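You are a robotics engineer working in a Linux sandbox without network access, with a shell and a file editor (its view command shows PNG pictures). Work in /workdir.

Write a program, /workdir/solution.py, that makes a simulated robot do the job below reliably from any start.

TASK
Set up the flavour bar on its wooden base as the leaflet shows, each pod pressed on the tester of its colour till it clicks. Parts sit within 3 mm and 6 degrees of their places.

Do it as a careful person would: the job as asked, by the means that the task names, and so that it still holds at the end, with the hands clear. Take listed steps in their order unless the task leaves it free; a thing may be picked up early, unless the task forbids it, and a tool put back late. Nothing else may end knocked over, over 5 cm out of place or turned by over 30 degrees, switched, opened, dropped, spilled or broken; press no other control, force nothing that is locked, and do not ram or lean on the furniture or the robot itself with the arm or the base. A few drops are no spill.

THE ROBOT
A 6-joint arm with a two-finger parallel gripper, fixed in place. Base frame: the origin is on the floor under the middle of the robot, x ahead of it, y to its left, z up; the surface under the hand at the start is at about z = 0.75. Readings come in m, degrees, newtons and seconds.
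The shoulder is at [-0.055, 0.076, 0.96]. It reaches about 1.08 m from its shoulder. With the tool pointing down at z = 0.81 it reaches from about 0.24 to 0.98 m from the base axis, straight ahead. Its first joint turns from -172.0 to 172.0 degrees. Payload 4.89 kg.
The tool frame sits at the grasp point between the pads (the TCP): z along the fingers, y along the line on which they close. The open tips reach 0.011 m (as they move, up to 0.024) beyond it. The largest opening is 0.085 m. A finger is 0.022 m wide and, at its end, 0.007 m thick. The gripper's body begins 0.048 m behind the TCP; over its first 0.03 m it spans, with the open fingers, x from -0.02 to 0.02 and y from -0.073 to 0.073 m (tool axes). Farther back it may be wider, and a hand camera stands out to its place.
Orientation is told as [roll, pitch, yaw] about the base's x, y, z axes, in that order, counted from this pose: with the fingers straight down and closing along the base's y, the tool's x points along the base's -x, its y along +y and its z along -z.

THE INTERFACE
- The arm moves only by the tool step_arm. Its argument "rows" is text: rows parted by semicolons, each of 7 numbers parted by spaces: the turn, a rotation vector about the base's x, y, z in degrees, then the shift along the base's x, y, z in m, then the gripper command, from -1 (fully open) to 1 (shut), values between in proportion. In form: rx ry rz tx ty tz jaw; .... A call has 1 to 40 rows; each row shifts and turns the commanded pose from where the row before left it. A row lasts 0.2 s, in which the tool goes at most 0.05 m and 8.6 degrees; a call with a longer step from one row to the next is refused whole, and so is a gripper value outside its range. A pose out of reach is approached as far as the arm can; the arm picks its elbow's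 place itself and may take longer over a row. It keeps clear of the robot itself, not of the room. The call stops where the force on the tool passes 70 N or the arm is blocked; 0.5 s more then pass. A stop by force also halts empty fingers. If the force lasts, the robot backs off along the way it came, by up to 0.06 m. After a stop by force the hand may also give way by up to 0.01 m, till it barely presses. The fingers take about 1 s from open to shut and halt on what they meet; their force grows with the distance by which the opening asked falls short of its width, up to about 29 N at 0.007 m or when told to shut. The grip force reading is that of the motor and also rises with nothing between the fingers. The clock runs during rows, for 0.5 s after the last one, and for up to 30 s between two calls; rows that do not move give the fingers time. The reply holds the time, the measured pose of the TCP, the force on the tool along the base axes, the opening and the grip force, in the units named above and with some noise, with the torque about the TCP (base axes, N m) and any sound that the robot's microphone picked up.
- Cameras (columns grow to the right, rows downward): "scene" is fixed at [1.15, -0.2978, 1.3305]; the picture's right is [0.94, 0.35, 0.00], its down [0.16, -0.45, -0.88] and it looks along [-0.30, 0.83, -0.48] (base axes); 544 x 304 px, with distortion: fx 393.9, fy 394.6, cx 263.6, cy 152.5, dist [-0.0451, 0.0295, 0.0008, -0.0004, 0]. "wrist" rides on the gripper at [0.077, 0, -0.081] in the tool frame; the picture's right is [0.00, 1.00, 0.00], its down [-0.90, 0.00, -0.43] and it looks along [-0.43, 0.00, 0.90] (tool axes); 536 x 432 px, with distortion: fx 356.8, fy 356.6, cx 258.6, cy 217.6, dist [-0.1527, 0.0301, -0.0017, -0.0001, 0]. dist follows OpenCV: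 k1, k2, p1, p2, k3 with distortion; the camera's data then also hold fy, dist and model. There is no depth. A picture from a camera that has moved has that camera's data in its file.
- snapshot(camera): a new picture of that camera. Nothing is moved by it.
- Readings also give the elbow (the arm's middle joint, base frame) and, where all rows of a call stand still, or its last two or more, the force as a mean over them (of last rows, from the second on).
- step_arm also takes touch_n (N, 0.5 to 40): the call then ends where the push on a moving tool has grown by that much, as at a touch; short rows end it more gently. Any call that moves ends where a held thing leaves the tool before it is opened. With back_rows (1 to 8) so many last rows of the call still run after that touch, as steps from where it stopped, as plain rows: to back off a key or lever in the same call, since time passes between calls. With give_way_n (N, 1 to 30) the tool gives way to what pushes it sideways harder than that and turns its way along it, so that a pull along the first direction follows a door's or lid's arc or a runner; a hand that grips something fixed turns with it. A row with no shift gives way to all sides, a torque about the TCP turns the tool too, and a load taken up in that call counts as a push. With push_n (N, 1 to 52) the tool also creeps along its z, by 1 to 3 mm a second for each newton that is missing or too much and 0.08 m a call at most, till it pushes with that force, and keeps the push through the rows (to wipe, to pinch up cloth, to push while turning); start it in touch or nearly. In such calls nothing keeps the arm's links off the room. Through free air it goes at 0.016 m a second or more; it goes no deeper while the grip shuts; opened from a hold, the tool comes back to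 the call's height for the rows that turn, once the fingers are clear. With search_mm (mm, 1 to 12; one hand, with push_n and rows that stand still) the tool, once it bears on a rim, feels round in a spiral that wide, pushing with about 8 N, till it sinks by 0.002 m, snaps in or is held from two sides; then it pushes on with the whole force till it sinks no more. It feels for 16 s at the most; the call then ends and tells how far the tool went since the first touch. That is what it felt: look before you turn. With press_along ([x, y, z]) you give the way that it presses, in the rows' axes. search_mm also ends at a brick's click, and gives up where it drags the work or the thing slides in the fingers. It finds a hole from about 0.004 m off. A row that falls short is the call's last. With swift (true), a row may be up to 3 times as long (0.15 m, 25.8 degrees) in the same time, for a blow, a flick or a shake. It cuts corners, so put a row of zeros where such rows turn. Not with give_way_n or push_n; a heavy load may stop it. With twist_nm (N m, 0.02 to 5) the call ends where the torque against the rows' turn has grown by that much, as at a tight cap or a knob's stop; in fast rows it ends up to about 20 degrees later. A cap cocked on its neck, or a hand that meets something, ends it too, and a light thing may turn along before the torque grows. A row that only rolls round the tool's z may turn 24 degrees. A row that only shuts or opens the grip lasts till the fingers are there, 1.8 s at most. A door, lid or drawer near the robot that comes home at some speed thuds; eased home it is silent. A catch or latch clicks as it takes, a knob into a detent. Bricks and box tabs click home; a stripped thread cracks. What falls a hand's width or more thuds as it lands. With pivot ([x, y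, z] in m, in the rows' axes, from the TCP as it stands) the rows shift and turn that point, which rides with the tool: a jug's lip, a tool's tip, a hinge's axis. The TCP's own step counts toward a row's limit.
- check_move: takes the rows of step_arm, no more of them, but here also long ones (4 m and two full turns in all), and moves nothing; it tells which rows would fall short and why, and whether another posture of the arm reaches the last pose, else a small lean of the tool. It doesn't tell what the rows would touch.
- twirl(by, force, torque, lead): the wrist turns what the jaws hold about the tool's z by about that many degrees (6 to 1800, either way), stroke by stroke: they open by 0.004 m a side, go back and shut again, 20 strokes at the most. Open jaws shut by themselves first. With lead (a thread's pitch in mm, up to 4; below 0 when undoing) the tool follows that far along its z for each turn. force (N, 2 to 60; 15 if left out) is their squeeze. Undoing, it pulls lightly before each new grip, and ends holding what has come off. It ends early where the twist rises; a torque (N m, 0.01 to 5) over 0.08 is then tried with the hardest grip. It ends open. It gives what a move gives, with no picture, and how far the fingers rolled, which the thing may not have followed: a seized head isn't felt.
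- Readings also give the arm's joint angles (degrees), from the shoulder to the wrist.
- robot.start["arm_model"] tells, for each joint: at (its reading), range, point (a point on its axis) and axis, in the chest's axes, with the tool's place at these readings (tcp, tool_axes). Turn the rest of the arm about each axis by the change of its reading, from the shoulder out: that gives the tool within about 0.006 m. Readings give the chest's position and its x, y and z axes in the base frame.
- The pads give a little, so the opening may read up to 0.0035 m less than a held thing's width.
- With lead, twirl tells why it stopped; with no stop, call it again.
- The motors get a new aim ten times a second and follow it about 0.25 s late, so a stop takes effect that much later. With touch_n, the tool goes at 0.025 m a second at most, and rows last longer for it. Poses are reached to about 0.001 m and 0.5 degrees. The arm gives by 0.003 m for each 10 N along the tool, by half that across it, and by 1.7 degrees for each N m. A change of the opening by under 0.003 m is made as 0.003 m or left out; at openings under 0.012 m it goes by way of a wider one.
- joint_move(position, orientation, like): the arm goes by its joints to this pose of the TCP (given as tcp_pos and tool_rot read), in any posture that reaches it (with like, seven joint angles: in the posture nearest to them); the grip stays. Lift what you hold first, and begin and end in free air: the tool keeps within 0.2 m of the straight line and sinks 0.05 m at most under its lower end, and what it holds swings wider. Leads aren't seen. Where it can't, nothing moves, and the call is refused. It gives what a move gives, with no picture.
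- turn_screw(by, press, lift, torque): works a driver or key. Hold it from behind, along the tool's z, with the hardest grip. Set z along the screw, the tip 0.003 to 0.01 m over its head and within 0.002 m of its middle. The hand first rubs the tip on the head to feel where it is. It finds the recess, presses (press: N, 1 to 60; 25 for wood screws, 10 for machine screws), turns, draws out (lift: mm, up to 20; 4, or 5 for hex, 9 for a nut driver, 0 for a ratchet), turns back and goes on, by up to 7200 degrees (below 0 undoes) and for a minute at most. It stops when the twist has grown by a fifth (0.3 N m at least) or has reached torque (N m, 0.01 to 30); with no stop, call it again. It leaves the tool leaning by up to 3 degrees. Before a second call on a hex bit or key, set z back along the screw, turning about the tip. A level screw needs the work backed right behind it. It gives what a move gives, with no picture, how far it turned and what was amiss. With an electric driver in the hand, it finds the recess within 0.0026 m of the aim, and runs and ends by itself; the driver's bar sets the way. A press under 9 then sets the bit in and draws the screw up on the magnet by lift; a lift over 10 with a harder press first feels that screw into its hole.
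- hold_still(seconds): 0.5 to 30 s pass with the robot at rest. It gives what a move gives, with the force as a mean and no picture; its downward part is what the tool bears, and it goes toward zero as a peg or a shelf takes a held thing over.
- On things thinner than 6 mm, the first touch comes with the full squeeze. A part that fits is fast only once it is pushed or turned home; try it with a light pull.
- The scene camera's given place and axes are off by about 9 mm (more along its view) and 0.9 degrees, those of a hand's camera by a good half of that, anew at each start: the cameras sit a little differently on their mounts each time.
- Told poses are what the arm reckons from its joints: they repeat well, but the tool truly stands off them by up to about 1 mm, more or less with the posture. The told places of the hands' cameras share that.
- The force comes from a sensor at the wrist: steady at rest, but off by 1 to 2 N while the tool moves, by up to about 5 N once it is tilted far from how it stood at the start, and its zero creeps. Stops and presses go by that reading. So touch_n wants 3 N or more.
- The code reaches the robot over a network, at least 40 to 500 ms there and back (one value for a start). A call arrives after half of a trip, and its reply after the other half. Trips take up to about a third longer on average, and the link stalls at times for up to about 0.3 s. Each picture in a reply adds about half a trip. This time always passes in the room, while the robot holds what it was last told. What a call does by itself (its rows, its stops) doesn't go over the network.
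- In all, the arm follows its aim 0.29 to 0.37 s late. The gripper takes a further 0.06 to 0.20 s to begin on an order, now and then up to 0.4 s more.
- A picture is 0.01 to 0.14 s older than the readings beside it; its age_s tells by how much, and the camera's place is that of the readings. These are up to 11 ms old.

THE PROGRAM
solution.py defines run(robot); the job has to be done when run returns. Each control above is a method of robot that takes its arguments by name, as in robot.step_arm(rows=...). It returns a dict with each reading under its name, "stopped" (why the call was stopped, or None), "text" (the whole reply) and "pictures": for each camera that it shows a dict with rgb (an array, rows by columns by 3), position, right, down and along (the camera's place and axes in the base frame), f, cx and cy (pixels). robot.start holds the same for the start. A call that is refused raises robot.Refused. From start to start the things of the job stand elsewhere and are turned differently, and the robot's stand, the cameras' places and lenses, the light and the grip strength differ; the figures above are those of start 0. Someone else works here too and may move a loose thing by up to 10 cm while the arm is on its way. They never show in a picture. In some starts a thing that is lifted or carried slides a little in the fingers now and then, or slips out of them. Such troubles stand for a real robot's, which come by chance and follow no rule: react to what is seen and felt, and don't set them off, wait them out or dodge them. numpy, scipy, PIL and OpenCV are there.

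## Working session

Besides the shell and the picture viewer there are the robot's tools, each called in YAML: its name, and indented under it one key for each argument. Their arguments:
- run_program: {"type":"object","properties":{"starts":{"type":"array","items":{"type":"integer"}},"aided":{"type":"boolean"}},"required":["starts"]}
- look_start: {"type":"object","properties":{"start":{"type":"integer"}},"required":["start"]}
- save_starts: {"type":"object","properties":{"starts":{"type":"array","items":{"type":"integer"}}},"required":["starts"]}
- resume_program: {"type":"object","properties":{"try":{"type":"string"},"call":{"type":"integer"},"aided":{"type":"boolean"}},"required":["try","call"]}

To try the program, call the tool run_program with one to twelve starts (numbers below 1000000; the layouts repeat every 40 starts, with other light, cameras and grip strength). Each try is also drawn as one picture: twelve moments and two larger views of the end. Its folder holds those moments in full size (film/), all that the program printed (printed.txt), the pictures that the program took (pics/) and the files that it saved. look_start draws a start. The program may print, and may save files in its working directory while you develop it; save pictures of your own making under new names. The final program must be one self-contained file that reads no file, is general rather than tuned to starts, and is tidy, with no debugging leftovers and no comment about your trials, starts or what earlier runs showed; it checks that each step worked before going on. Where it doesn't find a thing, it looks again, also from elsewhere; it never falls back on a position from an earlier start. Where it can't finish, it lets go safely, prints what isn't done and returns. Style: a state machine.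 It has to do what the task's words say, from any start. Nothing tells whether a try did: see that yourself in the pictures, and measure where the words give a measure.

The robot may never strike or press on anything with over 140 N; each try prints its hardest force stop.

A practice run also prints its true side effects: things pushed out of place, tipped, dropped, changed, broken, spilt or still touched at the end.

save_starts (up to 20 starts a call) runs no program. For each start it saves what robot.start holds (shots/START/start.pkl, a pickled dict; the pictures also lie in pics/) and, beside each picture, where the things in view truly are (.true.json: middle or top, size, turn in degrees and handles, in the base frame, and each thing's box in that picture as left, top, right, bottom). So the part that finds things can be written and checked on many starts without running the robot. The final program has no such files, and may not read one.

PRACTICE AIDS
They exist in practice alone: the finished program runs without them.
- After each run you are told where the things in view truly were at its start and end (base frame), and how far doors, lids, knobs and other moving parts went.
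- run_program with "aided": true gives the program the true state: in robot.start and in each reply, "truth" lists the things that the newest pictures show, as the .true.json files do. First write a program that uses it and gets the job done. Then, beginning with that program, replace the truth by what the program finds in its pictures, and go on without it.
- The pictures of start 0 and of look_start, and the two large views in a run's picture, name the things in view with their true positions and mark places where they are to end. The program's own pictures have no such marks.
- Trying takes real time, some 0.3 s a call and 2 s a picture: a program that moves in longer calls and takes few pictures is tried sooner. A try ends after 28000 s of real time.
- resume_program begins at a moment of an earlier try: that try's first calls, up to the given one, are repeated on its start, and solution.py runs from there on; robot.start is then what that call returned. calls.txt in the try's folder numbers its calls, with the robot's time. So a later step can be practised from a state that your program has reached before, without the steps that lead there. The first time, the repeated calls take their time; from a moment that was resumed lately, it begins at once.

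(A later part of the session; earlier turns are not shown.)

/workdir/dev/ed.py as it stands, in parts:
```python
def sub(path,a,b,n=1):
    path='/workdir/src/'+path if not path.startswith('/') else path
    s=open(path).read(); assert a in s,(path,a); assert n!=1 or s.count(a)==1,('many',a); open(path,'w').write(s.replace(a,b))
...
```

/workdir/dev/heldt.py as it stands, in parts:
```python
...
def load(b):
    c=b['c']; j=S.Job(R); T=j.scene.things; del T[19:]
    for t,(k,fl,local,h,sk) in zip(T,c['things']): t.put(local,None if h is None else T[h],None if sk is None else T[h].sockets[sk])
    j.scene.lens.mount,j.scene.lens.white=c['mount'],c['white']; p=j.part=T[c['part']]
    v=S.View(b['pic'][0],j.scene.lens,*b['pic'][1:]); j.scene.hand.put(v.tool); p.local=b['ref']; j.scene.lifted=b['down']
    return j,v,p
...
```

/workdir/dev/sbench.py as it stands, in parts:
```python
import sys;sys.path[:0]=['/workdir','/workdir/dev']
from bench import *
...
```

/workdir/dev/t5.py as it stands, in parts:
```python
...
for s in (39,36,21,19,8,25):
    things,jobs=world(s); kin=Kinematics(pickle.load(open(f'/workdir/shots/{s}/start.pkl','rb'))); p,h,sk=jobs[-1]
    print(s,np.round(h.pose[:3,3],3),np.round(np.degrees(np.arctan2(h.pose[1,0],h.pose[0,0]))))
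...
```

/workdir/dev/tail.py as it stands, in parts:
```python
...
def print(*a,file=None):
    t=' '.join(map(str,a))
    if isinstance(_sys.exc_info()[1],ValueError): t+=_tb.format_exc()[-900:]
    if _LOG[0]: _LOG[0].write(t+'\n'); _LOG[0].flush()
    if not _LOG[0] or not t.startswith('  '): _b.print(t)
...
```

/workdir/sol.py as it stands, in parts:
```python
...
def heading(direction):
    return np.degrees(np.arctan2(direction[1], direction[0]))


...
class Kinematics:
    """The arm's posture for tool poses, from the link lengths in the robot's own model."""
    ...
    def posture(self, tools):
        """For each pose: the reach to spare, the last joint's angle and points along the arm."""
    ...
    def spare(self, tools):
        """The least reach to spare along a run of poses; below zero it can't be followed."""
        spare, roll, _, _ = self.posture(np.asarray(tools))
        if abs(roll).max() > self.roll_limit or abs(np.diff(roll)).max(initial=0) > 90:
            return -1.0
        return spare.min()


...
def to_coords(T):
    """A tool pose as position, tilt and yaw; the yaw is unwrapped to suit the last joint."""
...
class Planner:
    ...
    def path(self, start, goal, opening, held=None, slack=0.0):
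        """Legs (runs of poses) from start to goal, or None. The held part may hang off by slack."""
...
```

```bash
cd /workdir; sed -n 1,390p src/p6_job.py
```

```text
# ------------------------------------------------------------------ the job

ORDER = ("plate", "tester", "pod", "post", "header")
MOST_TRIES = 15
MOST_SECONDS = 3000
SURVEYED = [apply(turn("z", bearing), (0.8, 0, TABLE_Z)) for bearing in (35, 15, 55, -10, 80, -40)]
CALIBRATION_VIEWS = (((-110, -80, -50), (0, 10, -10)), ((-30, 0), (-25, -15)),
                     ((30, 0), (25, 15, 5, -5)), ((110, 80, 50), (-15, 0, 10)))  # yaws, pitches
AROUND = (((0, -25, 25), (10, 0, -10)), ((60, 40, 20), (-10, 0, -20)), ((-60, -40, -20), (-10, 0, -20)))
PROBES = np.array([(0, 0), (1, 0), (-1, 0), (0, 1), (0, -1), (2, 0), (-2, 0),
                   (1, 1), (-1, 1), (1, -1), (-1, -1)]) * (0.0015, 0.0012)
SWEEP = np.array([0, 1, -1, 2, -2, 3, -3, 4, -4, 5, -5]) * 0.0011
TOUCH = 4.0
SLOW = 0.0015  # the length of a row where a touch has to be gentle
TOUCH_GAP = 0.001  # how far the hand stands back after a touch
STOP = 4.0  # what it costs to put a part down on the way and take it anew


class Job:
    """The state machine. Each state is a method that returns the next state."""

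    def __init__(self, robot):
        self.arm, self.scene = Arm(robot), Scene()
        self.planner = Planner(Kinematics(robot.start), self.scene.things)
        base, parts = self.scene.base, self.scene.parts
        self.places = {}
        for kind in ORDER:
            seats = ([(t, t.sockets[0]) for t in parts if t.kind == "tester"] if kind == "pod"
                     else [(base, s) for s in base.sockets if s.kind == kind])
            self.places.update(zip([p for p in parts if p.kind == kind], seats))
        self.done, self.clicked, self.laid = set(), set(), set()
        self.tries, self.presses, self.nudges = Counter(), Counter(), Counter()
        self.barred, self.shunned = ({part: [] for part in parts} for _ in range(2))
        self.last_seen, self.felt, self.waits_for = {}, {}, {}
        self.part = self.plan = self.goal = self.origin = self.gripped = self.views = self.sights = None
        self.resume = self.survey
        self.misses, self.unladen, self.squared, self.reviewed = 0, 0.0, False, False

    def run(self):
        state = self.survey
        while state is not None:
            try:
                state = state()
            except (Trouble, ValueError, self.arm.robot.Refused) as trouble:
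                print(f"{self.part.name if self.part else 'looking round'}: {trouble}")
                state = None if state in (self.retire, self.recover) else self.recover
        missing = [part.name for part in self.scene.parts if part not in self.done]
        print("Not done: " + ", ".join(missing) if missing else "The flavour bar is set up.")

    # ---- helpers

    @property
    def held(self):
        return self.part if self.part is not None and self.part.holder is self.scene.hand else None

    def at_home(self, part):
        return (part.holder, part.socket) == self.places[part]

    def stands(self, view, part):
        """Whether a picture shows a part in its socket. On the bar it must show clearly, unless it was felt there."""
        if not self.at_home(part):
            return self.scene.refine_socketed([view], part)
        return self.scene.refine_socketed([view], part, RELEASED, SEEN if part in self.felt else SURE)

    def doubt(self, part):
        self.done.discard(part)
        self.felt.pop(part, None)
        self.presses[part] = 0

    def lose(self, part):
        """Forget a part's pose, and that of what it carries, but not where to look first."""
        for thing in [t for t in self.scene.parts if t.known and t.rides_on(part)][::-1]:
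            self.last_seen[thing] = thing.pose[:3, 3]
            self.doubt(thing)
            self.laid.discard(thing)
            thing.put(None)

    def shun(self, part):
        """Lose a part, and don't take it to be in the same spot again."""
        self.shunned[part].append(part.pose)
        self.lose(part)

    def look(self):
        self.scene.hand.put(self.arm.pose)
        return self.arm.snapshot(self.scene.lens)

    def rise(self, most, way=UP):
        """Back straight out, as far as the arm reaches, to be clear before any move to the side."""
        for share in (1.0, 0.6, 0.3):
            out = shift(way * most * share) @ self.arm.aim
            if self.planner.kin.spare([out]) > 0.0005:
                return self.arm.follow(line(self.arm.aim, out)[1:])

    def go(self, poses, slack=0.0):
        """Go to the first of the poses to which there is a free way."""
        for pose in itertools.islice(poses, 6):
            legs = self.planner.path(self.arm.aim, pose, self.arm.opening, self.held, slack)
            if legs is not None:
                return self.arm.travel(legs)
        raise Trouble("there is no free way")

    def look_at(self, point, distance, yaws=(0, -25, 25), pitches=(10, 0, -10, -20, -30, -40)):
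        wanted = self.planner.views(point, distance, self.arm.opening, self.held, yaws, pitches)
        others = self.planner.views(point, distance, self.arm.opening, self.held, (0, -40, 40), range(10, -60, -10))
        self.go(itertools.chain(itertools.islice(wanted, 3), others))
        return self.look()

    def find_holder(self, holder):
        """Look at the base or a rack; if it has been moved, from farther, from the sides and all over the table."""
        for distance, yaws in ((0.28, (0, -25, 25)), (0.42, (0, -25, 25)), (0.35, (50, 25)), (0.35, (-50, -25))):
            view = self.look_at(holder.pose[:3, 3], distance, yaws)
            if self.scene.track(view, holder):
                return view
        for point in SURVEYED:
            if self.scene.discover(self.look_at(point, 0.48), holder, point, 0.42):
                view = self.look_at(holder.pose[:3, 3], 0.28)
                if self.scene.track(view, holder):
                    return view
        raise Trouble(f"the {holder.name} is not to be seen")

    def find_room(self):
        """A bare spot of the table in front of the base."""
        centre = self.scene.base.pose[:3, 3] * (1, 1, 0)
        centre = centre - 0.24 * unit(centre) + UP * TABLE_Z
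        for yaws, pitches in AROUND:
            spot, room = bare_spot(self.look_at(centre, 0.4, yaws, pitches), self.scene.things, centre, self.part)
            if room > min(self.part.size.max() / 2 + 0.03, 0.08):
                return spot
        raise Trouble("there is no room on the table")

    def homes(self, part):
        """The part's place on the bar; turned round, or leaning for the sake of reach, at a cost."""
        holder, socket = self.places[part]
        seat = part.seat(socket)
        goals = []
        for flip in (0, 180):
            cost = 3.0 if flip and part.socket and part.kind not in ("pod", "post") else 0.0
            goals.append(Goal(holder, socket, seat @ turn("z", flip), socket.depth, cost))
            if part.kind == "header":
                depth = 0.016
                foot = shift(0, 0, depth / 2 - part.size[2] / 2)
                goals += [Goal(holder, socket, seat @ shift(0, 0, socket.depth - depth) @ foot @ turn("x", lean)
                               @ inv(foot) @ turn("z", flip), depth, cost + 2.0) for lean in (-3, 3)]
        return goals

    def rack_stops(self, part):
        """The free sockets of the racks in which a part can be stood, to be taken from above."""
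        return [Goal(rack, socket, part.seat(socket) @ turn("z", flip), socket.depth, STOP)
                for rack, socket in self.scene.free_sockets(part.kind, self.scene.racks) for flip in (0, 180)]

    def ends(self, part):
        """Where a part should go next. A header from the table goes by way of its rack, whose slot sets it true."""
        if part.socket is not None:
            return self.homes(part)
        return self.rack_stops(part) + (self.homes(part) if part.kind != "header" or perched(part.pose) else [])

    def priced(self, part, stops, goals):
        """Those stops from which a loose part can be taken on to one of the goals, with the cost of that added."""
        before, found = part.pose, []
        for stop in stops:
            part.pose = stop.pose
            onward = self.planner.plan(part, goals)
            if onward is not None:
                found += [stop._replace(local=stop.local @ turn("z", flip), cost=stop.cost + onward.cost)
                          for flip in (0, 180)]
        part.pose = before
        return found

    def header_stops(self, header):
        """Where the header can go when held by its edges: flat across the posts, or at worst between them."""
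        base, slot = self.places[header]
        stops = [Goal(base, None, shift(slot.x, slot.y, slot.z + header.size[1] / 2) @ turn("x", side), 0.0, STOP)
                 for side in (90, -90)]
        return (self.priced(header, stops, self.homes(header) + self.rack_stops(header))
                + [home._replace(cost=home.cost + 5 * STOP) for home in self.homes(header)])

    def other_stops(self, part, spot):
        """The ways to put a part down so that it can be taken on, mostly on a spot of the table."""
        def on_table(R, cost):
            return Goal(None, None, shift(spot - UP * part.lowest(R)) @ R, 0.0, cost)

        now, stops = part.pose, []
        on_edge = abs(now[2, 0]) > 0.7 and not part.thin
        for yaw in heading(spot) + np.arange(0, 360, 45):
            stops.append(on_table(turn("z", yaw) @ turn("x", 90) @ turn("z", 90 * on_edge), STOP))
            if not part.thin:
                stops.append(on_table(turn("z", yaw), 2 * STOP))
        if part.kind == "header":  # it is gripped true only when taken off the level table
            onward = self.header_stops(part)
            goals = [goal._replace(cost=goal.cost + 2 * STOP * (part not in self.laid)) for goal in onward]
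        else:
            onward, goals = self.ends(part), []
        face = now[:3, 1] * np.sign(now[2, 1])  # as a last resort: aslant, to settle by itself
        aslant = turn(unit(np.cross(face, UP + 1e-6)), max(0.0, tilt_of(face) - 40)) @ shift(-now[:3, 3]) @ now
        goals += [on_table(turn("z", yaw) @ aslant, 12 * STOP) for yaw in range(0, 360, 30)]
        return goals + self.priced(part, stops, onward)

    def target(self):
        """The pose at which the held part is to end; the header goes by the posts as they stand."""
        base = self.scene.base
        posts = sorted((t for t in self.scene.riders(base) if t.kind == "post"), key=lambda t: t.socket.x)
        if self.part.kind != "header" or self.goal.holder is not base:
            return self.goal.pose
        left, right = (apply(t.local, UP * t.size[2] / 2) for t in posts)
        slot = self.places[self.part][1]
        mouth = shift(slot.x, slot.y, slot.z)
        return base.pose @ shift((left + right) / 2) @ turn("z", heading(right - left)) @ inv(mouth) @ self.goal.local

    def way_in(self):
        """The tool's pose with the held part at its goal, and the direction from which it comes."""
        T = self.target()
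        return T @ inv(self.part.local), way_up(T)

    def stand(self):
        """The nearest pose of the held flat part on a level top: beside its slot, or else on a rack."""
        part, goal, grasp = self.part, self.goal, self.plan.grasp
        poses = [shift(UP * goal.depth) @ self.target() @ shift(0, side, 0) for side in (0.008, -0.008)]
        if part.kind == "header" and goal.holder is self.scene.base:
            poses = [rack.pose @ shift(0, -0.02, part.size[2] / 2) @ turn("z", flip)
                     for rack in self.scene.racks for flip in (0, 180)]
        obstacles = self.planner.obstacles([part])
        poses = [T for T in poses if self.planner.handling(part, T, grasp, LEAST_OPENING, 0.02, obstacles)[0] > 0]
        return min(poses, key=lambda T: stride(to_coords(self.arm.aim), to_coords(T @ grasp.local)), default=None)

    def short(self):
        """How far the held part still is from its goal."""
        home, axis = self.way_in()
        return axis @ (self.arm.pose[:3, 3] - home[:3, 3])

    def rest_on_rim(self):
        """The held part has touched the rim of its goal, which tells how far down it hangs in the fingers."""
        self.scene.hand.put(self.arm.pose)
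        rim = self.part.lowest(self.target()) + self.goal.depth + TOUCH_GAP
        self.part.pose = shift(UP * (rim - self.part.lowest())) @ self.part.pose

    @property
    def slipped(self):
        return self.arm.opening < 0.4 * self.plan.grasp.width

    @property
    def by_faces(self):
        """Whether the part is a flat one, held by its faces, between which it swings at a light push."""
        return self.plan.grasp.width < 0.005

    @property
    def askew(self):
        """Whether a flat part may hang too far out of true to go into its slot."""
        if not self.by_faces or self.squared or not self.goal.depth:
            return False
        moved = np.greater(apart(self.part.local, self.gripped), (0.0025, 2.5)).any()
        return moved or self.misses > 0 or self.origin.socket is None

    def check_grip(self):
        if self.slipped:
            raise Trouble("it has slipped out of the fingers")

    # ---- states: looking round

    def survey(self):
        holders = [self.scene.base] + self.scene.racks
        for point in SURVEYED:
            view = self.look_at(point, 0.48 + 0.04 * (self.tries[None] % 3))
            for holder in holders:
                if not holder.known:
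                    self.scene.discover(view, holder, point, 0.42)
            if all(holder.known for holder in holders):
                self.resume = self.calibrate
                return self.calibrate
        raise Trouble("the base and the racks were not all found")

    def calibrate(self):
        scene, base = self.scene, self.scene.base
        views, poses = [], []
        for distance, yaws, pitches in [(0.4, (0, -25, 25), (10, 0, -10))] + [(0.24, *v) for v in CALIBRATION_VIEWS]:
            view = self.look_at(base.pose[:3, 3], distance + 0.01 * self.tries[None], yaws, pitches)
            if not scene.refine([view], base, GUESSED) and not scene.discover(view, base, base.pose[:2, 3], 0.13):
                base.put(None)
                self.resume = self.survey
                raise Trouble("the base is not where it was seen")
            views.append(view)
            poses.append(base.pose)
        poses = calibrate(views, poses, base, scene.things)
        if max(apart(T, base.pose)[0] for T in poses) > 0.002:
            scene.lens.mount = np.zeros(6)
            base.pose = poses[-1]
            raise Trouble("the views of the base do not agree")
        self.resume = self.take_stock
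        return self.take_stock

    def take_stock(self):
        for rack in self.scene.racks:
            try:
                self.scene.take_stock(self.find_holder(rack), rack)
            except Trouble:
                rack.put(None)
                self.resume = self.survey
                raise
        self.resume = self.next_part
        return self.next_part

    # ---- states: finding a part

    def next_part(self):
        def ready(part):
            first = self.waits_for.get(part)
            if first and first not in self.done and self.tries[first] < MOST_TRIES:
                return False
            if part.kind == "header":
                return all(p in self.done for p in self.scene.parts if p.kind == "post")
            return part.kind != "pod" or self.places[part][0] in self.done

        left = [p for p in self.scene.parts if p not in self.done and self.tries[p] < MOST_TRIES and ready(p)]
        self.part = min(left, key=lambda p: (ORDER.index(p.kind), self.tries[p] // 3, p.socket is None), default=None)
        if self.arm.reply["clock"] > MOST_SECONDS:
            return self.retire
        if self.part is None:
            return self.review
        return self.locate if self.part.socket else self.inspect if self.part.known else self.search

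    def locate(self):
        """Make sure of a part that should stand in a socket; at its place on the bar, by touch as well."""
        part = self.part
        view = self.find_holder(part.root)
        for closer in AROUND[1:] + (None,):
            if self.stands(view, part):
                if not self.at_home(part):
                    return self.choose_grasp
                return self.judge if self.presses[part] or self.scene.riders(part) else self.press
            if closer:
                view = self.look_at(part.pose[:3, 3], 0.18 + part.size.max(), *closer)
        self.lose(part)
        raise Trouble("it is not in its socket")

    def search(self):
        """Look round from three sides: where the part was last, round the racks and the base, and farther out."""
        part, scene = self.part, self.scene
        points = [self.last_seen[part]] if part in self.last_seen else []
        points += [holder.pose[:3, 3] for holder in scene.racks + [scene.base]]
        ring = [apply(shift(points[-1]) @ turn("z", heading(points[-1]) + angle + 10 * self.tries[part]), (-0.27, 0, 0))
                for angle in (0, 60, -60, 120, -120, 180)]
        points += [point for point in ring if 0.25 < np.hypot(*point[:2]) < REACH]
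        wider = 0.04 * (self.tries[part] % 3)
        for point in points:
            point = np.r_[point[:2], TABLE_Z + 0.4 * part.size[2]]
            views = [self.look_at(point, 0.31 + wider + 0.4 * part.size.max(), *side) for side in AROUND]
            for holder in scene.racks + [scene.base]:
                for view in [v for v in views if v.within(v.project(holder.pose[:3, 3]), 120)][:1]:
                    scene.track(view, holder)
            for other in scene.parts:
                if not other.known and other.kind == part.kind:
                    scene.seek(views, other, self.shunned[other])
            if part.known:
                return self.inspect if part.socket is None else self.locate
        self.shunned[part].clear()
        self.tries[part] += 3
        raise Trouble("it is not to be seen")

    def inspect(self):
        """Measure a loose part from near by; the last look is at the side that bears its marks."""
        part, scene, before = self.part, self.scene, self.part.pose
        centre, distance = before[:3, 3], 0.14 + part.size.max()
        swing = 15 * (self.tries[part] % 3 == 2)
        views = self.sights = [self.look_at(centre, distance, (25 - swing, 0), (20 - swing, 10, 0, -10)),
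                               self.look_at(centre, distance, (-50 - swing, -25), (-10, -20))]
        result = scene.measure(views, part)[0]
        if result.score < 0.8 or part.kind in MARKS:
            face = part.pose[:3, MARKS.get(part.kind, (1,))[0]]
            yaw = (heading(face) - heading(centre) + 90) % 180 - 90 if abs(face[2]) < 0.7 else 70
            views.append(self.look_at(centre, distance, (yaw, 0.7 * yaw, 0.4 * yaw), (-20, -30, -10)))
            result = scene.measure(views, part)[0]
        if result.score < 0.75 and scene.seek(views, part, self.shunned[part]):
            if part.socket is not None:
                return self.locate
            result = scene.measure(views, part)[0]
        if not part.known or result.score < SURE + 0.08 * (part.kind == "post"):
            self.shunned[part].append(before)
            self.last_seen.setdefault(part, centre)
            part.put(None)
            raise Trouble("it is not where it was seen")
        return self.choose_grasp

    # ---- states: taking a part

    def choose_grasp(self):
        part = self.part
        self.plan = self.planner.plan(part, self.ends(part), self.barred[part])
        if self.plan is None and part.socket is not None:
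            self.barred[part].clear()
            raise Trouble("there is no way to take it")
        return self.choose_stop if self.plan is None else self.approach
```

```bash
cd /workdir; sed -n 390,770p src/p6_job.py
```

```text
        return self.choose_stop if self.plan is None else self.approach

    def choose_stop(self):
        """A loose part can't be stood up as it lies: plan to lay it better first."""
        part = self.part
        self.plan = self.planner.plan(part, self.other_stops(part, self.find_room()), self.barred[part])
        return self.nudge if self.plan is None else self.approach

    def nudge(self):
        """Shift a loose part out from its neighbours with the fingertips, in another way each time."""
        part, arm, count = self.part, self.arm, self.nudges[self.part]
        self.barred[part].clear()
        kinds = self.planner.nudges(part)
        if not kinds:
            return self.make_way
        ways = kinds[count // 2 % len(kinds)]
        tool, travel, pressing = ways[2 * count % len(ways) if count > 2 else 0]
        self.nudges[part] += 1
        above = shift(UP * self.planner.stand_off(part, part.pose, tool, 0.0)) @ tool
        arm.set_opening(0.0)
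        self.go([above])
        if not self.scene.still_there(self.look(), part, self.sights):
            raise Trouble("it is no longer where it was")
        arm.feel(shift(UP * -0.006 * pressing) @ tool, TOUCH)
        if pressing:
            arm.push([arm.aim] * 4 + line(arm.aim, shift(travel) @ arm.aim, 0.003), 5.0, -UP)
        else:
            arm.feel(shift(travel) @ arm.aim, TOUCH + 1)
            arm.glide(shift(-0.004 * unit(travel)) @ arm.aim)
        arm.glide(shift(UP * (above[2, 3] - arm.aim[2, 3])) @ arm.aim)
        self.tries[part] += 1
        self.lose(part)
        return self.next_part

    def make_way(self):
        """A loose part is hemmed in on the base: a plate next to it goes back to its rack for the while."""
        def gap(thing):
            return box_gaps(*stack(thing.solids()), *stack(part.solids())).min()

        part = self.part
        for plate in sorted((t for t in self.scene.riders(self.scene.base) if t.kind == "plate"), key=gap):
            self.plan = self.planner.plan(plate, self.rack_stops(plate)) if gap(plate) < 0.025 else None
            if self.plan is not None:
                self.tries[part] += 1
                self.part, self.waits_for[plate] = plate, part
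                self.doubt(plate)
                return self.approach
        self.shun(part)
        raise Trouble("there is no room to take it")

    def approach(self):
        part, plan, scene = self.part, self.plan, self.scene
        before = part.pose
        tool = leaning(part, plan.grasp.lean) @ plan.grasp.local
        self.arm.set_opening(plan.opening)
        self.go([shift(way_out(tool) * self.planner.stand_off(part, before, tool, plan.opening)) @ tool])
        views = [self.look()]
        if part.socket is not None:
            seen = scene.confirm(views[0], part.root) and scene.refine_socketed(views, part)
        else:
            seen = scene.still_there(views[0], part, self.sights)
        if not seen and part.socket is None:
            self.barred[part].append(plan.grasp)
            self.lose(part)
        if not seen or not np.less(apart(before, part.pose), (0.004, 6)).all():
            raise Trouble("it is no longer where it was")
        return self.grasp

    def grasp(self):
        part, grasp, arm = self.part, self.plan.grasp, self.arm
        tool = leaning(part, grasp.lean) @ grasp.local
        out = way_out(tool)
        arm.glide(shift(out * (out @ (arm.aim[:3, 3] - tool[:3, 3]) - STAND_OFF / 2)) @ tool)
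        flat = lies_flat(part)  # then the fingertips have to be right down on what it lies on
        touched = arm.feel(shift(-0.008 * flat * UP) @ tool, TOUCH + 1)
        if touched and out @ (arm.pose[:3, 3] - tool[:3, 3]) > 0.0035:
            self.barred[part].append(grasp)
            raise Trouble("the fingers met something")
        if touched and flat:
            arm.follow([shift(-0.0012 * UP) @ arm.aim])
        self.unladen = arm.reply["contact_force"][2]
        arm.set_opening(0.0)
        if flat:
            arm.aim = arm.pose
        if not max(0.0015, grasp.width - 0.0036) < arm.opening < grasp.width + 0.002 + 0.009 * perched(part.pose):
            self.barred[part].append(grasp)
            if part.socket is None and self.slipped:
                self.shun(part)
            arm.set_opening(self.plan.opening)
            raise Trouble("the fingers did not close on it")
        self.misses = 0
        self.doubt(part)
        self.shunned[part].clear()
        self.gripped = twist(untwist(inv(arm.aim) @ tool) * (1, 0, 1, 0, 1, 0)) @ inv(grasp.local)
        self.origin = Goal(part.holder, part.socket, part.local, part.socket.depth if part.socket else 0.0, 20.0)
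        return self.lift

    def lift(self):
        """Lift the part; out of a socket first only a little, as it may bind there and take its holder along."""
        part, arm, grasp = self.part, self.arm, self.plan.grasp
        if part.socket is not None and tilt_of(part.local[:3, 2]) > 2.5:
            righted = upright(part, grasp.lean) @ inv(self.gripped)
            if self.planner.kin.spare([righted]) > 0.001:
                arm.glide(righted, 0.004)
        start = arm.aim
        axis = way_up(start @ self.gripped)
        if part.socket is not None:
            trial = 0.007 if self.tries[part] < 2 else self.origin.depth + 0.004  # it may just be a tight fit
            arm.glide(shift(axis * trial) @ start, 0.004)
            if arm.reply["contact_force"][2] < self.unladen - 2.8:
                arm.glide(start, 0.003)
                arm.set_opening(self.plan.opening)
                self.barred[part].append(grasp)
                raise Trouble("it binds in its socket")
        self.scene.hand.put(arm.aim)
        self.scene.lifted = -arm.aim[2, :3]
        part.put(self.gripped, self.scene.hand)
        arm.glide(shift(axis * (self.origin.depth + HOVER + 0.004)) @ start, 0.006)
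        if part.kind == "header":  # if it swings, its far end dips
            self.rise(0.015)
        return self.carry

    # ---- states: setting a part

    def carry(self):
        part, planner = self.part, self.planner
        self.check_grip()
        goals = [self.origin]
        if self.misses < 3:
            goals = [self.plan.goal] + self.homes(part) + goals
        grasp = self.plan.grasp if self.by_faces else self.plan.grasp._replace(local=inv(part.local))
        obstacles = planner.obstacles([part])
        self.goal = next((g for g in goals if g.holder is None or planner.handling(
            part, g.pose, grasp, self.plan.opening, g.depth, obstacles)[0] > -0.001), self.origin)
        self.views, self.squared = [], False
        if self.goal.holder is not None:
            home, axis = self.way_in()
            inward = -unit(np.r_[home[:2, 3], 0])
            lookouts = [shift(axis * (self.goal.depth + HOVER + rise) + inward * back) @ home
                        for rise, back in ((0.07, 0), (0.07, 0.03), (0.04, 0.02), (0.05, 0.06), (0.02, 0.03), (0, 0))]
            lookouts = [T for T in lookouts if planner.kin.spare([T]) > 0.001]
            self.go(sorted(lookouts, key=lambda T: planner.gap(
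                [T], self.arm.opening, obstacles, part.solids(part.local)) < 0.01))
            self.check_grip()
            self.views = [self.look()]
            root = self.goal.holder.root
            before = root.pose
            if not self.scene.refine_held(self.views[0], part, self.misses > 0):
                return self.set_down
            if not self.scene.confirm(self.views[0], root):
                self.find_holder(root)
            if apart(before, root.pose)[0] > 0.01:
                raise Trouble(f"the {root.name} has been moved")
        return self.aim

    def aim(self):
        part, goal, scene = self.part, self.goal, self.scene
        for _ in range(4):
            if self.askew:
                break
            home, axis = self.way_in()
            hover = shift(axis * (goal.depth + HOVER)) @ home
            higher = shift(axis * 0.016) @ hover  # the last bit is felt, as the part may hang lower than it looks
            if self.short() > goal.depth + HOVER + 0.016 and self.planner.kin.spare([higher]) > 0.001:
                self.go([higher, hover])
                if self.arm.feel(hover, TOUCH):
                    self.check_grip()
                    self.rest_on_rim()
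                    self.arm.glide(shift(axis * HOVER) @ self.arm.aim)
            else:
                self.go([hover])
            self.check_grip()
            view = self.look()
            if not self.squared and not scene.refine_held(view, part, self.misses > 0):
                return self.set_down
            if goal.holder is not None:
                if not scene.confirm(view, goal.holder.root) and self.misses == 0:
                    raise Trouble(f"the {goal.holder.root.name} is no longer where it was")
                for support in scene.riders(goal.holder.root):
                    if support is goal.holder or (support.kind, part.kind) == ("post", "header"):
                        scene.refine_socketed(self.views + [view], support)
            if np.less(apart(home, self.way_in()[0]), (0.002, 1.5)).all():
                break
        return self.square_up if self.askew else self.insert if goal.depth else self.lay

    def square_up(self):
        """A flat part may have slid and swung: let it settle on its edge between the fingers, and take it anew."""
        part, arm, scene = self.part, self.arm, self.scene
        self.squared = True
        stand = self.stand()
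        if stand is None:
            return self.aim
        tool = stand @ self.plan.grasp.local
        if self.short() < self.goal.depth + 0.045:
            self.rise(0.045)
        self.go((shift(UP * rise) @ tool for rise in (0.06, 0.045, 0.034)), slack=0.015)
        touched = arm.feel(shift(-0.01 * UP) @ tool, 2 * TOUCH)
        self.check_grip()
        if not touched or arm.pose[2, 3] > tool[2, 3] + 0.022:
            raise Trouble("it does not come to stand on its edge")
        arm.set_opening(LEAST_OPENING)
        arm.feel(tool, TOUCH)
        arm.set_opening(0.0)
        self.check_grip()
        scene.hand.put(arm.aim)
        part.pose = stand
        arm.glide(shift(UP * HOVER) @ arm.aim)
        scene.refine_squared(self.look(), part)
        self.gripped = part.local
        return self.aim

    def lay(self):
        self.arm.feel(shift(-0.008 * UP) @ self.way_in()[0], TOUCH)
        self.check_grip()
        if self.goal is not self.origin:
            self.laid.add(self.part)
        return self.release

    def insert(self):
        """Feel the part into its socket; where it meets the rim, try a little to each side."""
        arm, depth = self.arm, self.goal.depth
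        home, axis = self.way_in()
        if self.part.thin and not self.by_faces:
            asides, entered = np.outer(SWEEP, self.target()[:3, 1]), 0.0075
        else:
            across = unit(home[:3, 1] - axis * (axis @ home[:3, 1]))
            asides = PROBES @ (np.cross(across, axis), across)
            entered = 0.006 if self.by_faces else min(0.0035, 0.4 * depth)
        beyond = 0.0 if self.goal.socket and depth < self.goal.socket.depth else 0.006
        rim, clear = depth, depth + HOVER - 0.003
        arm.heard = ""
        for aside in asides:
            arm.glide(shift(aside + axis * clear) @ home)
            end = shift(aside - axis * beyond) @ home
            touched = arm.feel(end, TOUCH, SLOW if self.squared else 2 * SLOW)
            self.check_grip()
            if self.short() < rim - entered:
                break
            rim, clear = max(depth, self.short() - TOUCH_GAP), self.short() + 0.005
            arm.glide(shift(axis * 0.005) @ arm.aim)
            if self.by_faces and not self.squared:
                return self.square_up
        else:
            raise Trouble("it does not go in")
        for force in (8.0, 14.0):
            if touched and self.short() > rim - depth + 0.003:
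                touched = arm.feel(end, force)
        amiss = self.by_faces and beyond and (not touched or self.short() < -0.003)  # it has swung aside
        if self.short() > 0.005:
            self.scene.refine_held(self.look(), self.part, True)
            astray = np.linalg.norm(np.cross(axis, (arm.pose @ self.part.local @ inv(self.target()))[:3, :3] @ axis))
            amiss = self.short() > max(0.005, depth - 0.007) or astray > 0.06
        if amiss:
            arm.glide(shift(axis * (depth + HOVER - self.short())) @ arm.aim, 0.006)
            raise Trouble("it sticks on the way in")
        return self.release

    def release(self):
        part, goal, arm = self.part, self.goal, self.arm
        pose = arm.aim @ part.local
        arm.set_opening(self.plan.opening)
        self.reviewed = False
        self.last_seen[part] = pose[:3, 3]
        part.put(*((goal.local, goal.holder, goal.socket) if goal.socket else (pose,)))
        if "snap" in arm.heard and self.at_home(part):
            self.clicked.add(part)
        away = self.planner.stand_off(part, pose, arm.aim, self.plan.opening)
        arm.glide(shift(way_out(arm.aim) * away) @ arm.aim, 0.008)
        if not self.at_home(part):
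            self.tries[part] += 1
            self.barred[part].clear()
            return self.next_part
        return self.check

    def check(self):
        view = self.look()
        self.scene.confirm(view, self.scene.base)
        return self.judge if self.stands(view, self.part) else self.locate

    def judge(self):
        part = self.part
        proud = self.felt.get(part, part.local[2, 3] - part.seat(part.socket)[2, 3])
        silent = part.kind == "pod" and part not in self.clicked
        if (silent or proud > 0.002) and self.presses[part] < 2:
            return self.press
        if proud > 0.003:
            self.tries[part] += 1
            return self.choose_grasp if self.tries[part] < MOST_TRIES else self.next_part
        self.done.add(part)
        return self.next_part

    def press(self):
        """Push the part home with the shut fingertips, a pod till it clicks, and feel how high it stands."""
        part, arm = self.part, self.arm
        self.presses[part] += 1
        axis = part.holder.pose[:3, 2]
        top = apply(part.pose, UP * part.size[2] / 2)
        proud = part.local[2, 3] - part.seat(part.socket)[2, 3]
        tool = self.planner.pushing(part, top, axis, -0.004 * axis)
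        if tool is None or self.scene.riders(part):
            raise Trouble("its top can't be reached")
        arm.set_opening(0.0)
        self.go([shift(axis * STAND_OFF) @ tool])
        arm.heard = ""
        end = shift(-(0.008 + max(proud, 0)) * axis) @ tool
        if not arm.feel(end, TOUCH):
            self.shun(part)
            raise Trouble("the fingertips missed it")
        for force in (15.0, 28.0, 40.0, 52.0) if part.kind == "pod" else (8.0 * self.presses[part],):
            arm.push([arm.aim] * 8, force, -axis)
            if "snap" in arm.heard:
                self.clicked.add(part)
                break
        arm.glide(shift(axis * (0.008 + 0.0006 * force)) @ arm.aim)
        arm.feel(end, TOUCH)
        self.felt[part] = proud + axis @ (arm.pose[:3, 3] - tool[:3, 3]) - TOUCH_GAP
        arm.glide(shift(axis * STAND_OFF) @ tool)
        if not -0.005 < self.felt[part] < 0.7 * part.socket.depth:
            self.shun(part)
            raise Trouble("it does not stand in its socket")
        return self.check

    # ---- states: trouble and the end

    def recover(self):
        """Back away, with the part if it is still in the fingers, and take up the job again."""
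        part, arm = self.part, self.arm
        self.tries[part] += 1
        self.misses += 1
        self.scene.hand.put(arm.pose)
        self.rise(0.05, UP if self.held else way_out(arm.aim))
        if self.held and self.slipped:
            self.lose(part)
            return self.search
        if self.held:
            return self.carry if self.misses < 6 else self.set_down
        if part is None and self.tries[None] >= MOST_TRIES:
            return self.retire
        return self.resume

    def set_down(self):
        """Lower the part over bare table, or where it is if that fails, till it touches, and let go."""
        part, arm = self.part, self.arm
        if self.misses < 8:
            self.rise(0.08)
            spot = self.find_room()
            self.go(shift(spot + UP * rise - T[:3, 3]) @ T for rise in (0.2, 0.26)
                    for T in (arm.aim, turn("z", heading(spot)) @ DOWN_TOOL))
        self.scene.hand.put(arm.pose)
        arm.feel(shift(UP * (TABLE_Z - part.lowest() - 0.01)) @ arm.aim, TOUCH)
        self.lose(part)
        arm.set_opening(self.plan.opening)
        raise Trouble("it was set down")

    def review(self):
        """Look over the whole bar once more, and go back to what is not seen in its place."""
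        scene = self.scene
        if self.reviewed:
            return self.retire
        self.reviewed = True
        self.find_holder(scene.base)
        centre = scene.base.pose[:3, 3] + UP * 0.06
        views = [self.look_at(centre, 0.3, yaws, (-20, -10, -30)) for yaws in ((45, 25), (-45, -25))]
        for part in [part for part in scene.parts if part in self.done]:
            if not any(scene.refine_socketed([view], part, RELEASED, SURE) for view in views):
                self.doubt(part)
        return self.next_part

    def retire(self):
        if self.scene.base.known:
            self.look_at(self.scene.base.pose[:3, 3], 0.4)


def run(robot):
    Job(robot).run()
```

```bash
cd /workdir; cat src/p4_scene.py; sed -n 425,462p src/p3a_vision.py
```

```text
# ------------------------------------------------------------------ knowing where things are

SEEN = 0.45  # the share of a thing's edges that has to agree with the picture
SURE = 0.6  # the same, for a part to count as set
CLEAR = 0.7  # the same, for there to be no need to look any further
REACH = 1.06

# How far a pose may be off, along and about its three axes.
GUESSED = (0.007, 0.007, 0.004, 1.0, 1.0, 2.5)
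TRACKED = (0.002, 0.002, 0.001, 0.2, 0.2, 1.0)
SOCKETED = (0.0007, 0.0005, 0.0005, 1.0, 1.0, 1.0)
RELEASED = (0.001, 0.001, 0.004, 1.5, 1.5, 1.5)
LEANING = (0.001, 0.001, 0.0007, 4.0, 4.0, 1.5)
LYING = (0.002, 0.002, 0.0015, 3.0, 3.0, 4.0)
RESTING = (0.004, 0.004, 0.0012, 1.2, 1.2, 6.0)
PROPPED = (0.006, 0.006, 0.006, 5.0, 5.0, 2.0)
STILL = (0.001, 0.001, 0.0007, 1.0, 1.0, 2.0)
GRIPPED = (0.0008, 0.0006, 0.0004, 0.3, 0.5, 0.3)
SLID = (0.0008, 0.0006, 0.002, 0.3, 3.0, 0.3)
SQUARED = (0.0015, 0.0006, 0.0004, 0.3, 0.3, 0.3)
SLIPPING = (0.008, 0.0006, 0.008, 0.3, 14.0, 0.3)


class Scene:
    """The things of the job, and what the pictures tell about their poses."""

    def __init__(self):
        self.lens = Lens()
        self.lifted = UP  # the way down, in the tool's axes, as the held part was lifted
        self.hand, self.base = Thing("hand"), Thing("base")
        self.racks = [Thing("tester rack"), Thing("plate rack")]
        self.parts = [Thing(kind, flavour) for kind in ("plate", "tester", "pod") for flavour in FLAVOURS]
        self.parts += [Thing("post"), Thing("post"), Thing("header")]
        self.things = [self.hand, self.base] + self.racks + self.parts
        for rack in self.racks:
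            for socket in rack.sockets:
                if socket.kind != "pod":
                    stand_in = Thing(socket.kind)
                    stand_in.put(stand_in.seat(socket), rack, socket)
                    self.things.append(stand_in)

    def riders(self, holder):
        return [t for t in self.things if t.holder is holder]

    def refine(self, views, thing, spread, frame=None, least=SEEN):
        """Fit a thing's pose anew. False, with nothing changed, if the pictures don't show it there."""
        result = fit(views, thing, self.things, spread, frame)
        if result.score >= least:
            thing.pose = result.pose
        return result.score >= least

    def discover(self, view, holder, centre, radius):
        """Look for the base or a rack, in any place and turn, round a point."""
        before, options = holder.local, []
        holder.put(self.rest(holder))
        for likeliness, T in candidates(view, holder, self.things, holder.pose, centre, radius):
            holder.put(T)
            result = fit([view], holder, self.things, GUESSED)
            holder.put(result.pose)
            shown = colour_match(view, holder, self.things)
            if result.score >= SEEN and result.count >= 25:
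                options.append((result.score + shown + 0.5 * likeliness, shown, result.pose))
        _, shown, best = max(options, key=lambda option: option[0], default=(0.0, 0.0, None))
        holder.put(best if shown > 0.3 else before)
        return shown > 0.3

    def free_sockets(self, kind, holders):
        return [(holder, socket) for holder in holders if holder.known for socket in holder.sockets
                if socket.kind == kind and socket not in [t.socket for t in self.riders(holder)]]

    def seek(self, views, part, shunned=()):
        """Look for a part in the free sockets of its kind and anywhere else, but not at the shunned poses."""
        def allowed(T):
            return np.hypot(*T[:2, 3]) < REACH and all(apart(T, S)[0] > 0.006 for S in shunned)

        options, guesses = [], [(0.5, part.pose)] if part.known else []
        part.put(None)
        holders = [t for t in self.things if t.known and t.root is not self.hand]
        for holder, socket in self.free_sockets(part.kind, holders):
            part.put(part.seat(socket), holder, socket)
            if allowed(part.pose) and max(colour_match(view, part, self.things) for view in views) > 0.35:
                result = self.fit_socketed(views, part, RELEASED)
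                part.pose = result.pose
                if result.score >= SURE:
                    options.append((self.evidence(views, part, result) + 0.8 * result.score, part.local, holder, socket))
        part.put(None)
        for merit, T in guesses + sightings(views, part, self.things):
            if merit > (0.37 if part.kind == "post" else 0.42) and allowed(T):
                part.put(T)
                result, evidence = self.measure(views, part, thorough=False)
                if result.score >= SEEN and evidence > 0.6:
                    options.append((evidence + merit, part.pose, None, None))
        part.put(*max(options, key=lambda option: option[0], default=(0.0, None))[1:])
        return part.known

    def evidence(self, views, part, result):
        """How much speaks for a fitted part: its edges, its colours and its marks, and that there is room for it."""
        marks = sum(right_way_up(view, part, self.things) for view in views)
        colours = np.mean([0.5 * colour_match(view, part, self.things) - (part.flavour is not None) * spill(view, part)
                           for view in views])
        others = stack([s for t in self.things if t.known and not t.rides_on(part) for s in t.solids()])
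        gap = min(part.lowest() - TABLE_Z, box_gaps(*stack(part.solids()), *others).min())
        return result.score + colours + np.clip(marks, -0.2, 0.2) - 0.3 * ramp(-gap, 0.002, 0.008) * (part.socket is None)

    def rest(self, holder):
        """The pose of the base or a rack on the mat, unturned at the origin."""
        return shift(0, 0, TABLE_Z + MAT + holder.boxes[0].size[2])

    def confirm(self, view, holder, least=SEEN):
        """Fit the base or a rack anew where it was. The racks stand level on the mat."""
        if holder in self.racks:
            T = holder.pose
            holder.pose = shift(*T[:2, 3], 0) @ turn("z", heading(T[:, 0])) @ self.rest(holder)
        return self.refine([view], holder, TRACKED, least=least)

    def track(self, view, holder):
        """Find the base or a rack again, where it was or near there; one socket off, it would still fit fairly."""
        if self.confirm(view, holder, CLEAR):
            return True
        before = holder.pose
        if self.discover(view, holder, before[:2, 3], 0.13) and np.less(apart(before, holder.pose), (0.003, 1.5)).all():
            holder.pose = before
        return self.confirm(view, holder)

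    def take_stock(self, view, rack):
        """Tell by colour which part stands in which of the rack's sockets."""
        stand_ins = [t for t in self.riders(rack) if t not in self.parts]
        matches = []
        for socket in rack.sockets:
            others = [t for t in self.things if t.socket is not socket]
            for k, part in enumerate(self.parts):
                if part.kind == socket.kind and not part.known:
                    probe = Thing(part.kind, part.flavour)
                    probe.put(probe.seat(socket), rack, socket)
                    matches.append((colour_match(view, probe, others + [probe]), k, socket))
        for stand_in in stand_ins:
            self.things.remove(stand_in)
        for match, k, socket in sorted(matches, reverse=True):
            part = self.parts[k]
            if match > 0.25 and not part.known and socket not in [t.socket for t in self.riders(rack)]:
                part.put(part.seat(socket), rack, socket)

    def fit_socketed(self, views, part, spread):
        """Fit a part in its socket: upright if it can be, else leaning as far as the play allows."""
        before = part.local
        part.local = part.seat(part.socket) @ turn("z", 180 * (before[0, 0] < 0))
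        foot = part.pose @ shift(0, 0, 0.006 - part.size[2] / 2)
        upright = fit(views, part, self.things, spread, foot)
        if upright.score >= CLEAR:
            return upright
        options = [fit(views, part, self.things, LEANING, foot)]
        if tilt_of(before[:3, 2]) > 2:
            seat, part.local = part.local, before
            options.append(fit(views, part, self.things, SOCKETED, foot))
            part.local = seat
        leaning = max(options, key=lambda result: result.score)
        return leaning if leaning.score > max(SURE, upright.score + 0.15) else upright

    def refine_socketed(self, views, part, spread=SOCKETED, least=SEEN):
        """Fit a part that stands in a socket. False, with nothing changed, if the pictures don't show it there."""
        result = self.fit_socketed(views, part, spread)
        if result.score >= least:
            part.pose = result.pose
        return result.score >= least

    def guesses(self, part, T):
        """A pose of a loose part, and those near it in which it lies propped or flat, with spread and likeliness."""
        def level(normal, axis):
            normal = normal * np.sign(normal[2])
            upright = unit(UP - axis * axis[2])
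            angle = np.degrees(np.arctan2(np.linalg.norm(np.cross(normal, upright)), normal @ upright))
            return turn(unit(np.cross(normal, upright)), angle) @ shift(-T[:3, 3]) @ T

        found, floor = [(T, LYING, 0.0)], TABLE_Z + MAT / 2
        for holder in [self.base] + self.racks:
            if holder.known and np.less(abs(apply(inv(holder.pose), T[:3, 3])), holder.size / 2 + UP).all():
                floor = holder.pose[2, 3]
        if perched(T):
            floor = self.base.pose[2, 3] + POST_TOP / 1000
        for k in np.nonzero(abs(T[2, :3]) > 0.5)[0]:
            R = level(T[:3, k], 0 * UP)
            if abs(floor - part.lowest(R) - T[2, 3]) < 0.015:
                found.append((shift(*T[:2, 3], floor - part.lowest(R)) @ R, RESTING, 0.1))
            if k != 2 and part.kind in ("tester", "post"):
                found.append((shift(T[:3, 3]) @ level(T[:3, k], T[:3, 2]), PROPPED, 0.06))
        return found

    def best_fit(self, views, part, changes):
        """Fit a loose part from each of some changes of its pose. The best fit and its merit."""
        middle, results = shift(part.boxes[0].centre), []
        for T in [part.pose @ middle @ change @ inv(middle) for change in changes]:
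            for part.pose, spread, likeliness in self.guesses(part, T):
                result = fit(views, part, self.things, spread, None if spread is PROPPED else shift(part.pose[:3, 3]))
                part.pose = result.pose
                likeliness += 0.05 * result.pose[2, 2] * (part.kind != "pod")
                results.append((result, self.evidence(views, part, result) + likeliness))
        result, merit = max(results, key=lambda r: r[1])
        part.pose = result.pose
        return result, merit

    def measure(self, views, part, thorough=True):
        """Fit a loose part, and tell apart its like sides and its two ends."""
        quarter = {"plate": "y", "pod": "x", "post": "z"}.get(part.kind)
        alike = [turn(quarter or "z", side) @ turn("y", end) for side in (0, 90)[:1 + bool(quarter)] for end in (0, 180)]
        turns = [turn("z", a) for a in (0, -20, 20, -45, 45)] + [turn(k, a) for k in "xy" for a in (-12, 12)]
        slides = [shift(np.eye(3)[part.size.argmax()] * s * part.size.max()) for s in (-0.08, 0.08)]
        best = self.best_fit(views, part, alike)
        for _ in range(3 * thorough):
            self.best_fit(views, part, turns + slides)
            last, best = best, max(best, self.best_fit(views, part, alike), key=lambda r: r[1])
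            part.pose = best[0].pose
            if best[1] < last[1] + 0.02:
                break
        return best

    def still_there(self, view, part, earlier):
        """Whether a new picture shows a loose part where the earlier ones did; its pose is fitted to them all."""
        frame = shift(part.pose[:3, 3])
        result = fit([view], part, self.things, STILL, frame)
        return (result.score >= SEEN - 0.08 or result.count < 12) and self.refine(earlier + [view], part, STILL, frame)

    def refine_squared(self, view, part):
        """Fit a flat part that was taken anew as it stood on its edge, along which it may have shifted."""
        before, options = part.pose, []
        for along in (0, -0.003, 0.003, -0.006, 0.006):
            part.pose = before @ shift(along, 0, 0)
            result = fit([view], part, self.things, SQUARED)
            options.append((result.score - 0.3 * end_doubt(view, part, result.pose) - 25 * abs(along), result))
        best = max(options, key=lambda option: option[0])[1]
        part.pose = best.pose if best.score >= 0.3 else before

    def refine_held(self, view, part, suspect=False):
        """Fit the part in the fingers, where it may have slid down and swung. False if there is no telling."""
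        def judged(spread, frame, doubt):
            result = fit([view], part, self.things, spread, frame)
            doubt = max(doubt, 0.25 * (apart(before, result.pose)[1] > 10))
            return result.score - doubt - 0.3 * part.thin * end_doubt(view, part, result.pose), result

        before = part.pose
        options = [judged(GRIPPED, view.tool, 0.0)]
        ways = [np.degrees(np.arctan2(down[0], down[2])) for down in (self.lifted, -view.tool[2])]
        slides = (0.002,) if part.kind == "header" else (0.002, 0.008, 0.014, 0.02)  # the header slides along the view
        for way, slide in itertools.product(ways[:1 + (np.ptp(ways) > 10)], slides):
            frame = view.tool @ PADS @ turn("y", way)
            part.pose = shift(frame[:3, 2] * slide) @ before
            options.append(judged(SLID, frame, (0.04 if suspect else 0.1) + 3 * slide))
        part.pose = before
        options.append(judged(SLIPPING, view.tool, 0.35 if part.thin else 0.2))
        best = max(options, key=lambda option: option[0])[1]
        if best.score >= SEEN:
            part.pose = best.pose
        return best.score >= 0.27 or options[0][1].count < 12


            maps[look, level] = cv2.GaussianBlur(np.where(seen, value, 0.25).astype(np.float32), (0, 0), 0.8)
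        return maps[look, level]

    best, best_yaw = np.full((n, n), -9.0, np.float32), np.zeros((n, n))
    for yaw in range(0, 360, 4):
        total = np.zeros((n, n), np.float32)
        for points, look, weight in rows:
            for x, y, z in apply(turn("z", yaw), points):
                i, j = pad + int(round(y / cell)), pad + int(round(x / cell))
                total += np.float32(weight / len(points)) * layer(look, int(round(z / 0.004)))[i:i + n, j:j + n]
        best_yaw[total > best] = yaw
        best = np.maximum(best, total)
    found = []
    for _ in range(count):
        i, j = np.unravel_index(best.argmax(), best.shape)
        T = shift(centre[0] + ticks[pad + j], centre[1] + ticks[pad + i], 0) @ turn("z", best_yaw[i, j]) @ rest
        found.append((float(best[i, j]), T))
        cv2.circle(best, (int(j), int(i)), int(0.02 / cell), -9.0, -1)
    return found


def bare_spot(view, things, centre, part):
    """The point of plain table top near a point that has most room round it for a part, and that room."""
    cell = 0.002
    ticks = np.arange(-100, 101) * cell
    blind = view.cover(view.hand(0.004) + [s for t in things if t.known for s in t.solids()])
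    rgb, seen = view.ground(centre[0] + ticks, centre[1] + ticks, TABLE_Z, blind)
    rgb = cv2.GaussianBlur(np.maximum(rgb, 0), (0, 0), 0.8)
    relief = cv2.morphologyEx(np.log(rgb.mean(-1) + 0.05), cv2.MORPH_GRADIENT, np.ones((3, 3)))
    plain = seen & (likeness(rgb, "white") > 0.2) & (relief < 0.09)
    if part.known and part.holder is None and part.pose[2, 3] < TABLE_Z + part.size[1] / 2 + 0.002:
        cells = np.stack(np.meshgrid(centre[0] + ticks, centre[1] + ticks, TABLE_Z), -1)[:, :, 0]
        plain |= (abs(apply(inv(part.pose), cells)) < part.size / 2 + 0.008).all(-1)  # where it lies itself
    room = cv2.distanceTransform(np.pad(plain, 1).astype(np.uint8), cv2.DIST_L2, 5)[1:-1, 1:-1] * cell
    i, j = np.unravel_index((np.minimum(room, 0.1) - 0.1 * np.hypot(ticks, ticks[:, None])).argmax(), room.shape)
    return np.array([centre[0] + ticks[j], centre[1] + ticks[i], TABLE_Z]), float(room[i, j])
```

```bash
cd /workdir; export OMP_NUM_THREADS=1; cat dev/ed.py; cat > /tmp/c2.py <<'E'
import sys; sys.path[:0]=['/workdir','/workdir/dev']
import sol as S, pickle, numpy as np, re
np.set_printoptions(suppress=True,precision=2,linewidth=200)
for s in (17,12):
    out=pickle.load(open(f'runs/032_start{s}/probe.pkl','rb')); kin=S.Kinematics(pickle.load(open(f'shots/{s}/start.pkl','rb')))
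    ok=np.array([o[4].startswith('every') for o in out])
    sp=np.array([kin.spare([o[0]]) for o in out]); ln=np.minimum(np.array([o[3] for o in out]),sp)
    print(s,kin.shoulder,'model-ok',(ln>0).sum(),'of which fail',(~ok&(ln>0)).sum(),'model-bad',(ln<=0).sum(),'of which fail',(~ok&(ln<=0)).sum())
    for o,k,l in zip(out,ok,ln):
        if not k and l>-0.004:
            c=S.to_coords(o[0]); ch=kin.posture(o[0][None])[2][0]
            print('  r %.2f b %.0f z %.2f tilt'%(np.hypot(*c[:2]),S.heading(c),c[2]),c[3:].round(),'sp %.3f'%l, np.hypot(*(ch[[2,4,7],:2]-kin.shoulder[:2]).T),re.sub('out of reach.*?:','',o[4])[:60])
E
python /tmp/c2.py
```

```text
def sub(path,a,b,n=1):
    path='/workdir/src/'+path if not path.startswith('/') else path
    s=open(path).read(); assert a in s,(path,a); assert n!=1 or s.count(a)==1,('many',a); open(path,'w').write(s.replace(a,b))
def between(path,a,b,new):
    path='/workdir/src/'+path if not path.startswith('/') else path
    s=open(path).read(); i=s.index(a); j=s.index(b,i+1) if b else len(s); open(path,'w').write(s[:i]+new+s[j:])
17 [0.06 0.   0.96] model-ok 126 of which fail 0 model-bad 134 of which fail 35
12 [0.06 0.   0.96] model-ok 184 of which fail 6 model-bad 76 of which fail 13
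  r 0.45 b 79 z 1.10 tilt [  9. -18.  79.] sp 0.013 [0.4  0.31 0.28] would fall short: row 1 (row 1: the arm would meet the robot
  r 0.32 b 97 z 1.02 tilt [ -8. -41. 177.] sp 0.027 [0.43 0.35 0.32] would fall short: row 1 (row 1: the arm would meet the robot
  r 0.49 b 99 z 1.24 tilt [ 30. -12.  58.] sp 0.013 [0.41 0.32 0.3 ] would fall short: row 1 (row 1: the arm would meet the robot
  r 0.35 b 98 z 1.13 tilt [-16. -18. 132.] sp 0.052 [0.45 0.36 0.33] would fall short: row 1 (row 1: the arm would meet the robot
  r 0.49 b 88 z 1.17 tilt [ 35. -42.  51.] sp 0.020 [0.41 0.33 0.3 ] would fall short: row 1 (row 1: the arm would meet the robot
  r 0.47 b 90 z 1.17 tilt [ 16. -28.  43.] sp 0.040 [0.44 0.35 0.32] would fall short: row 1 (row 1: the arm would meet the robot
```

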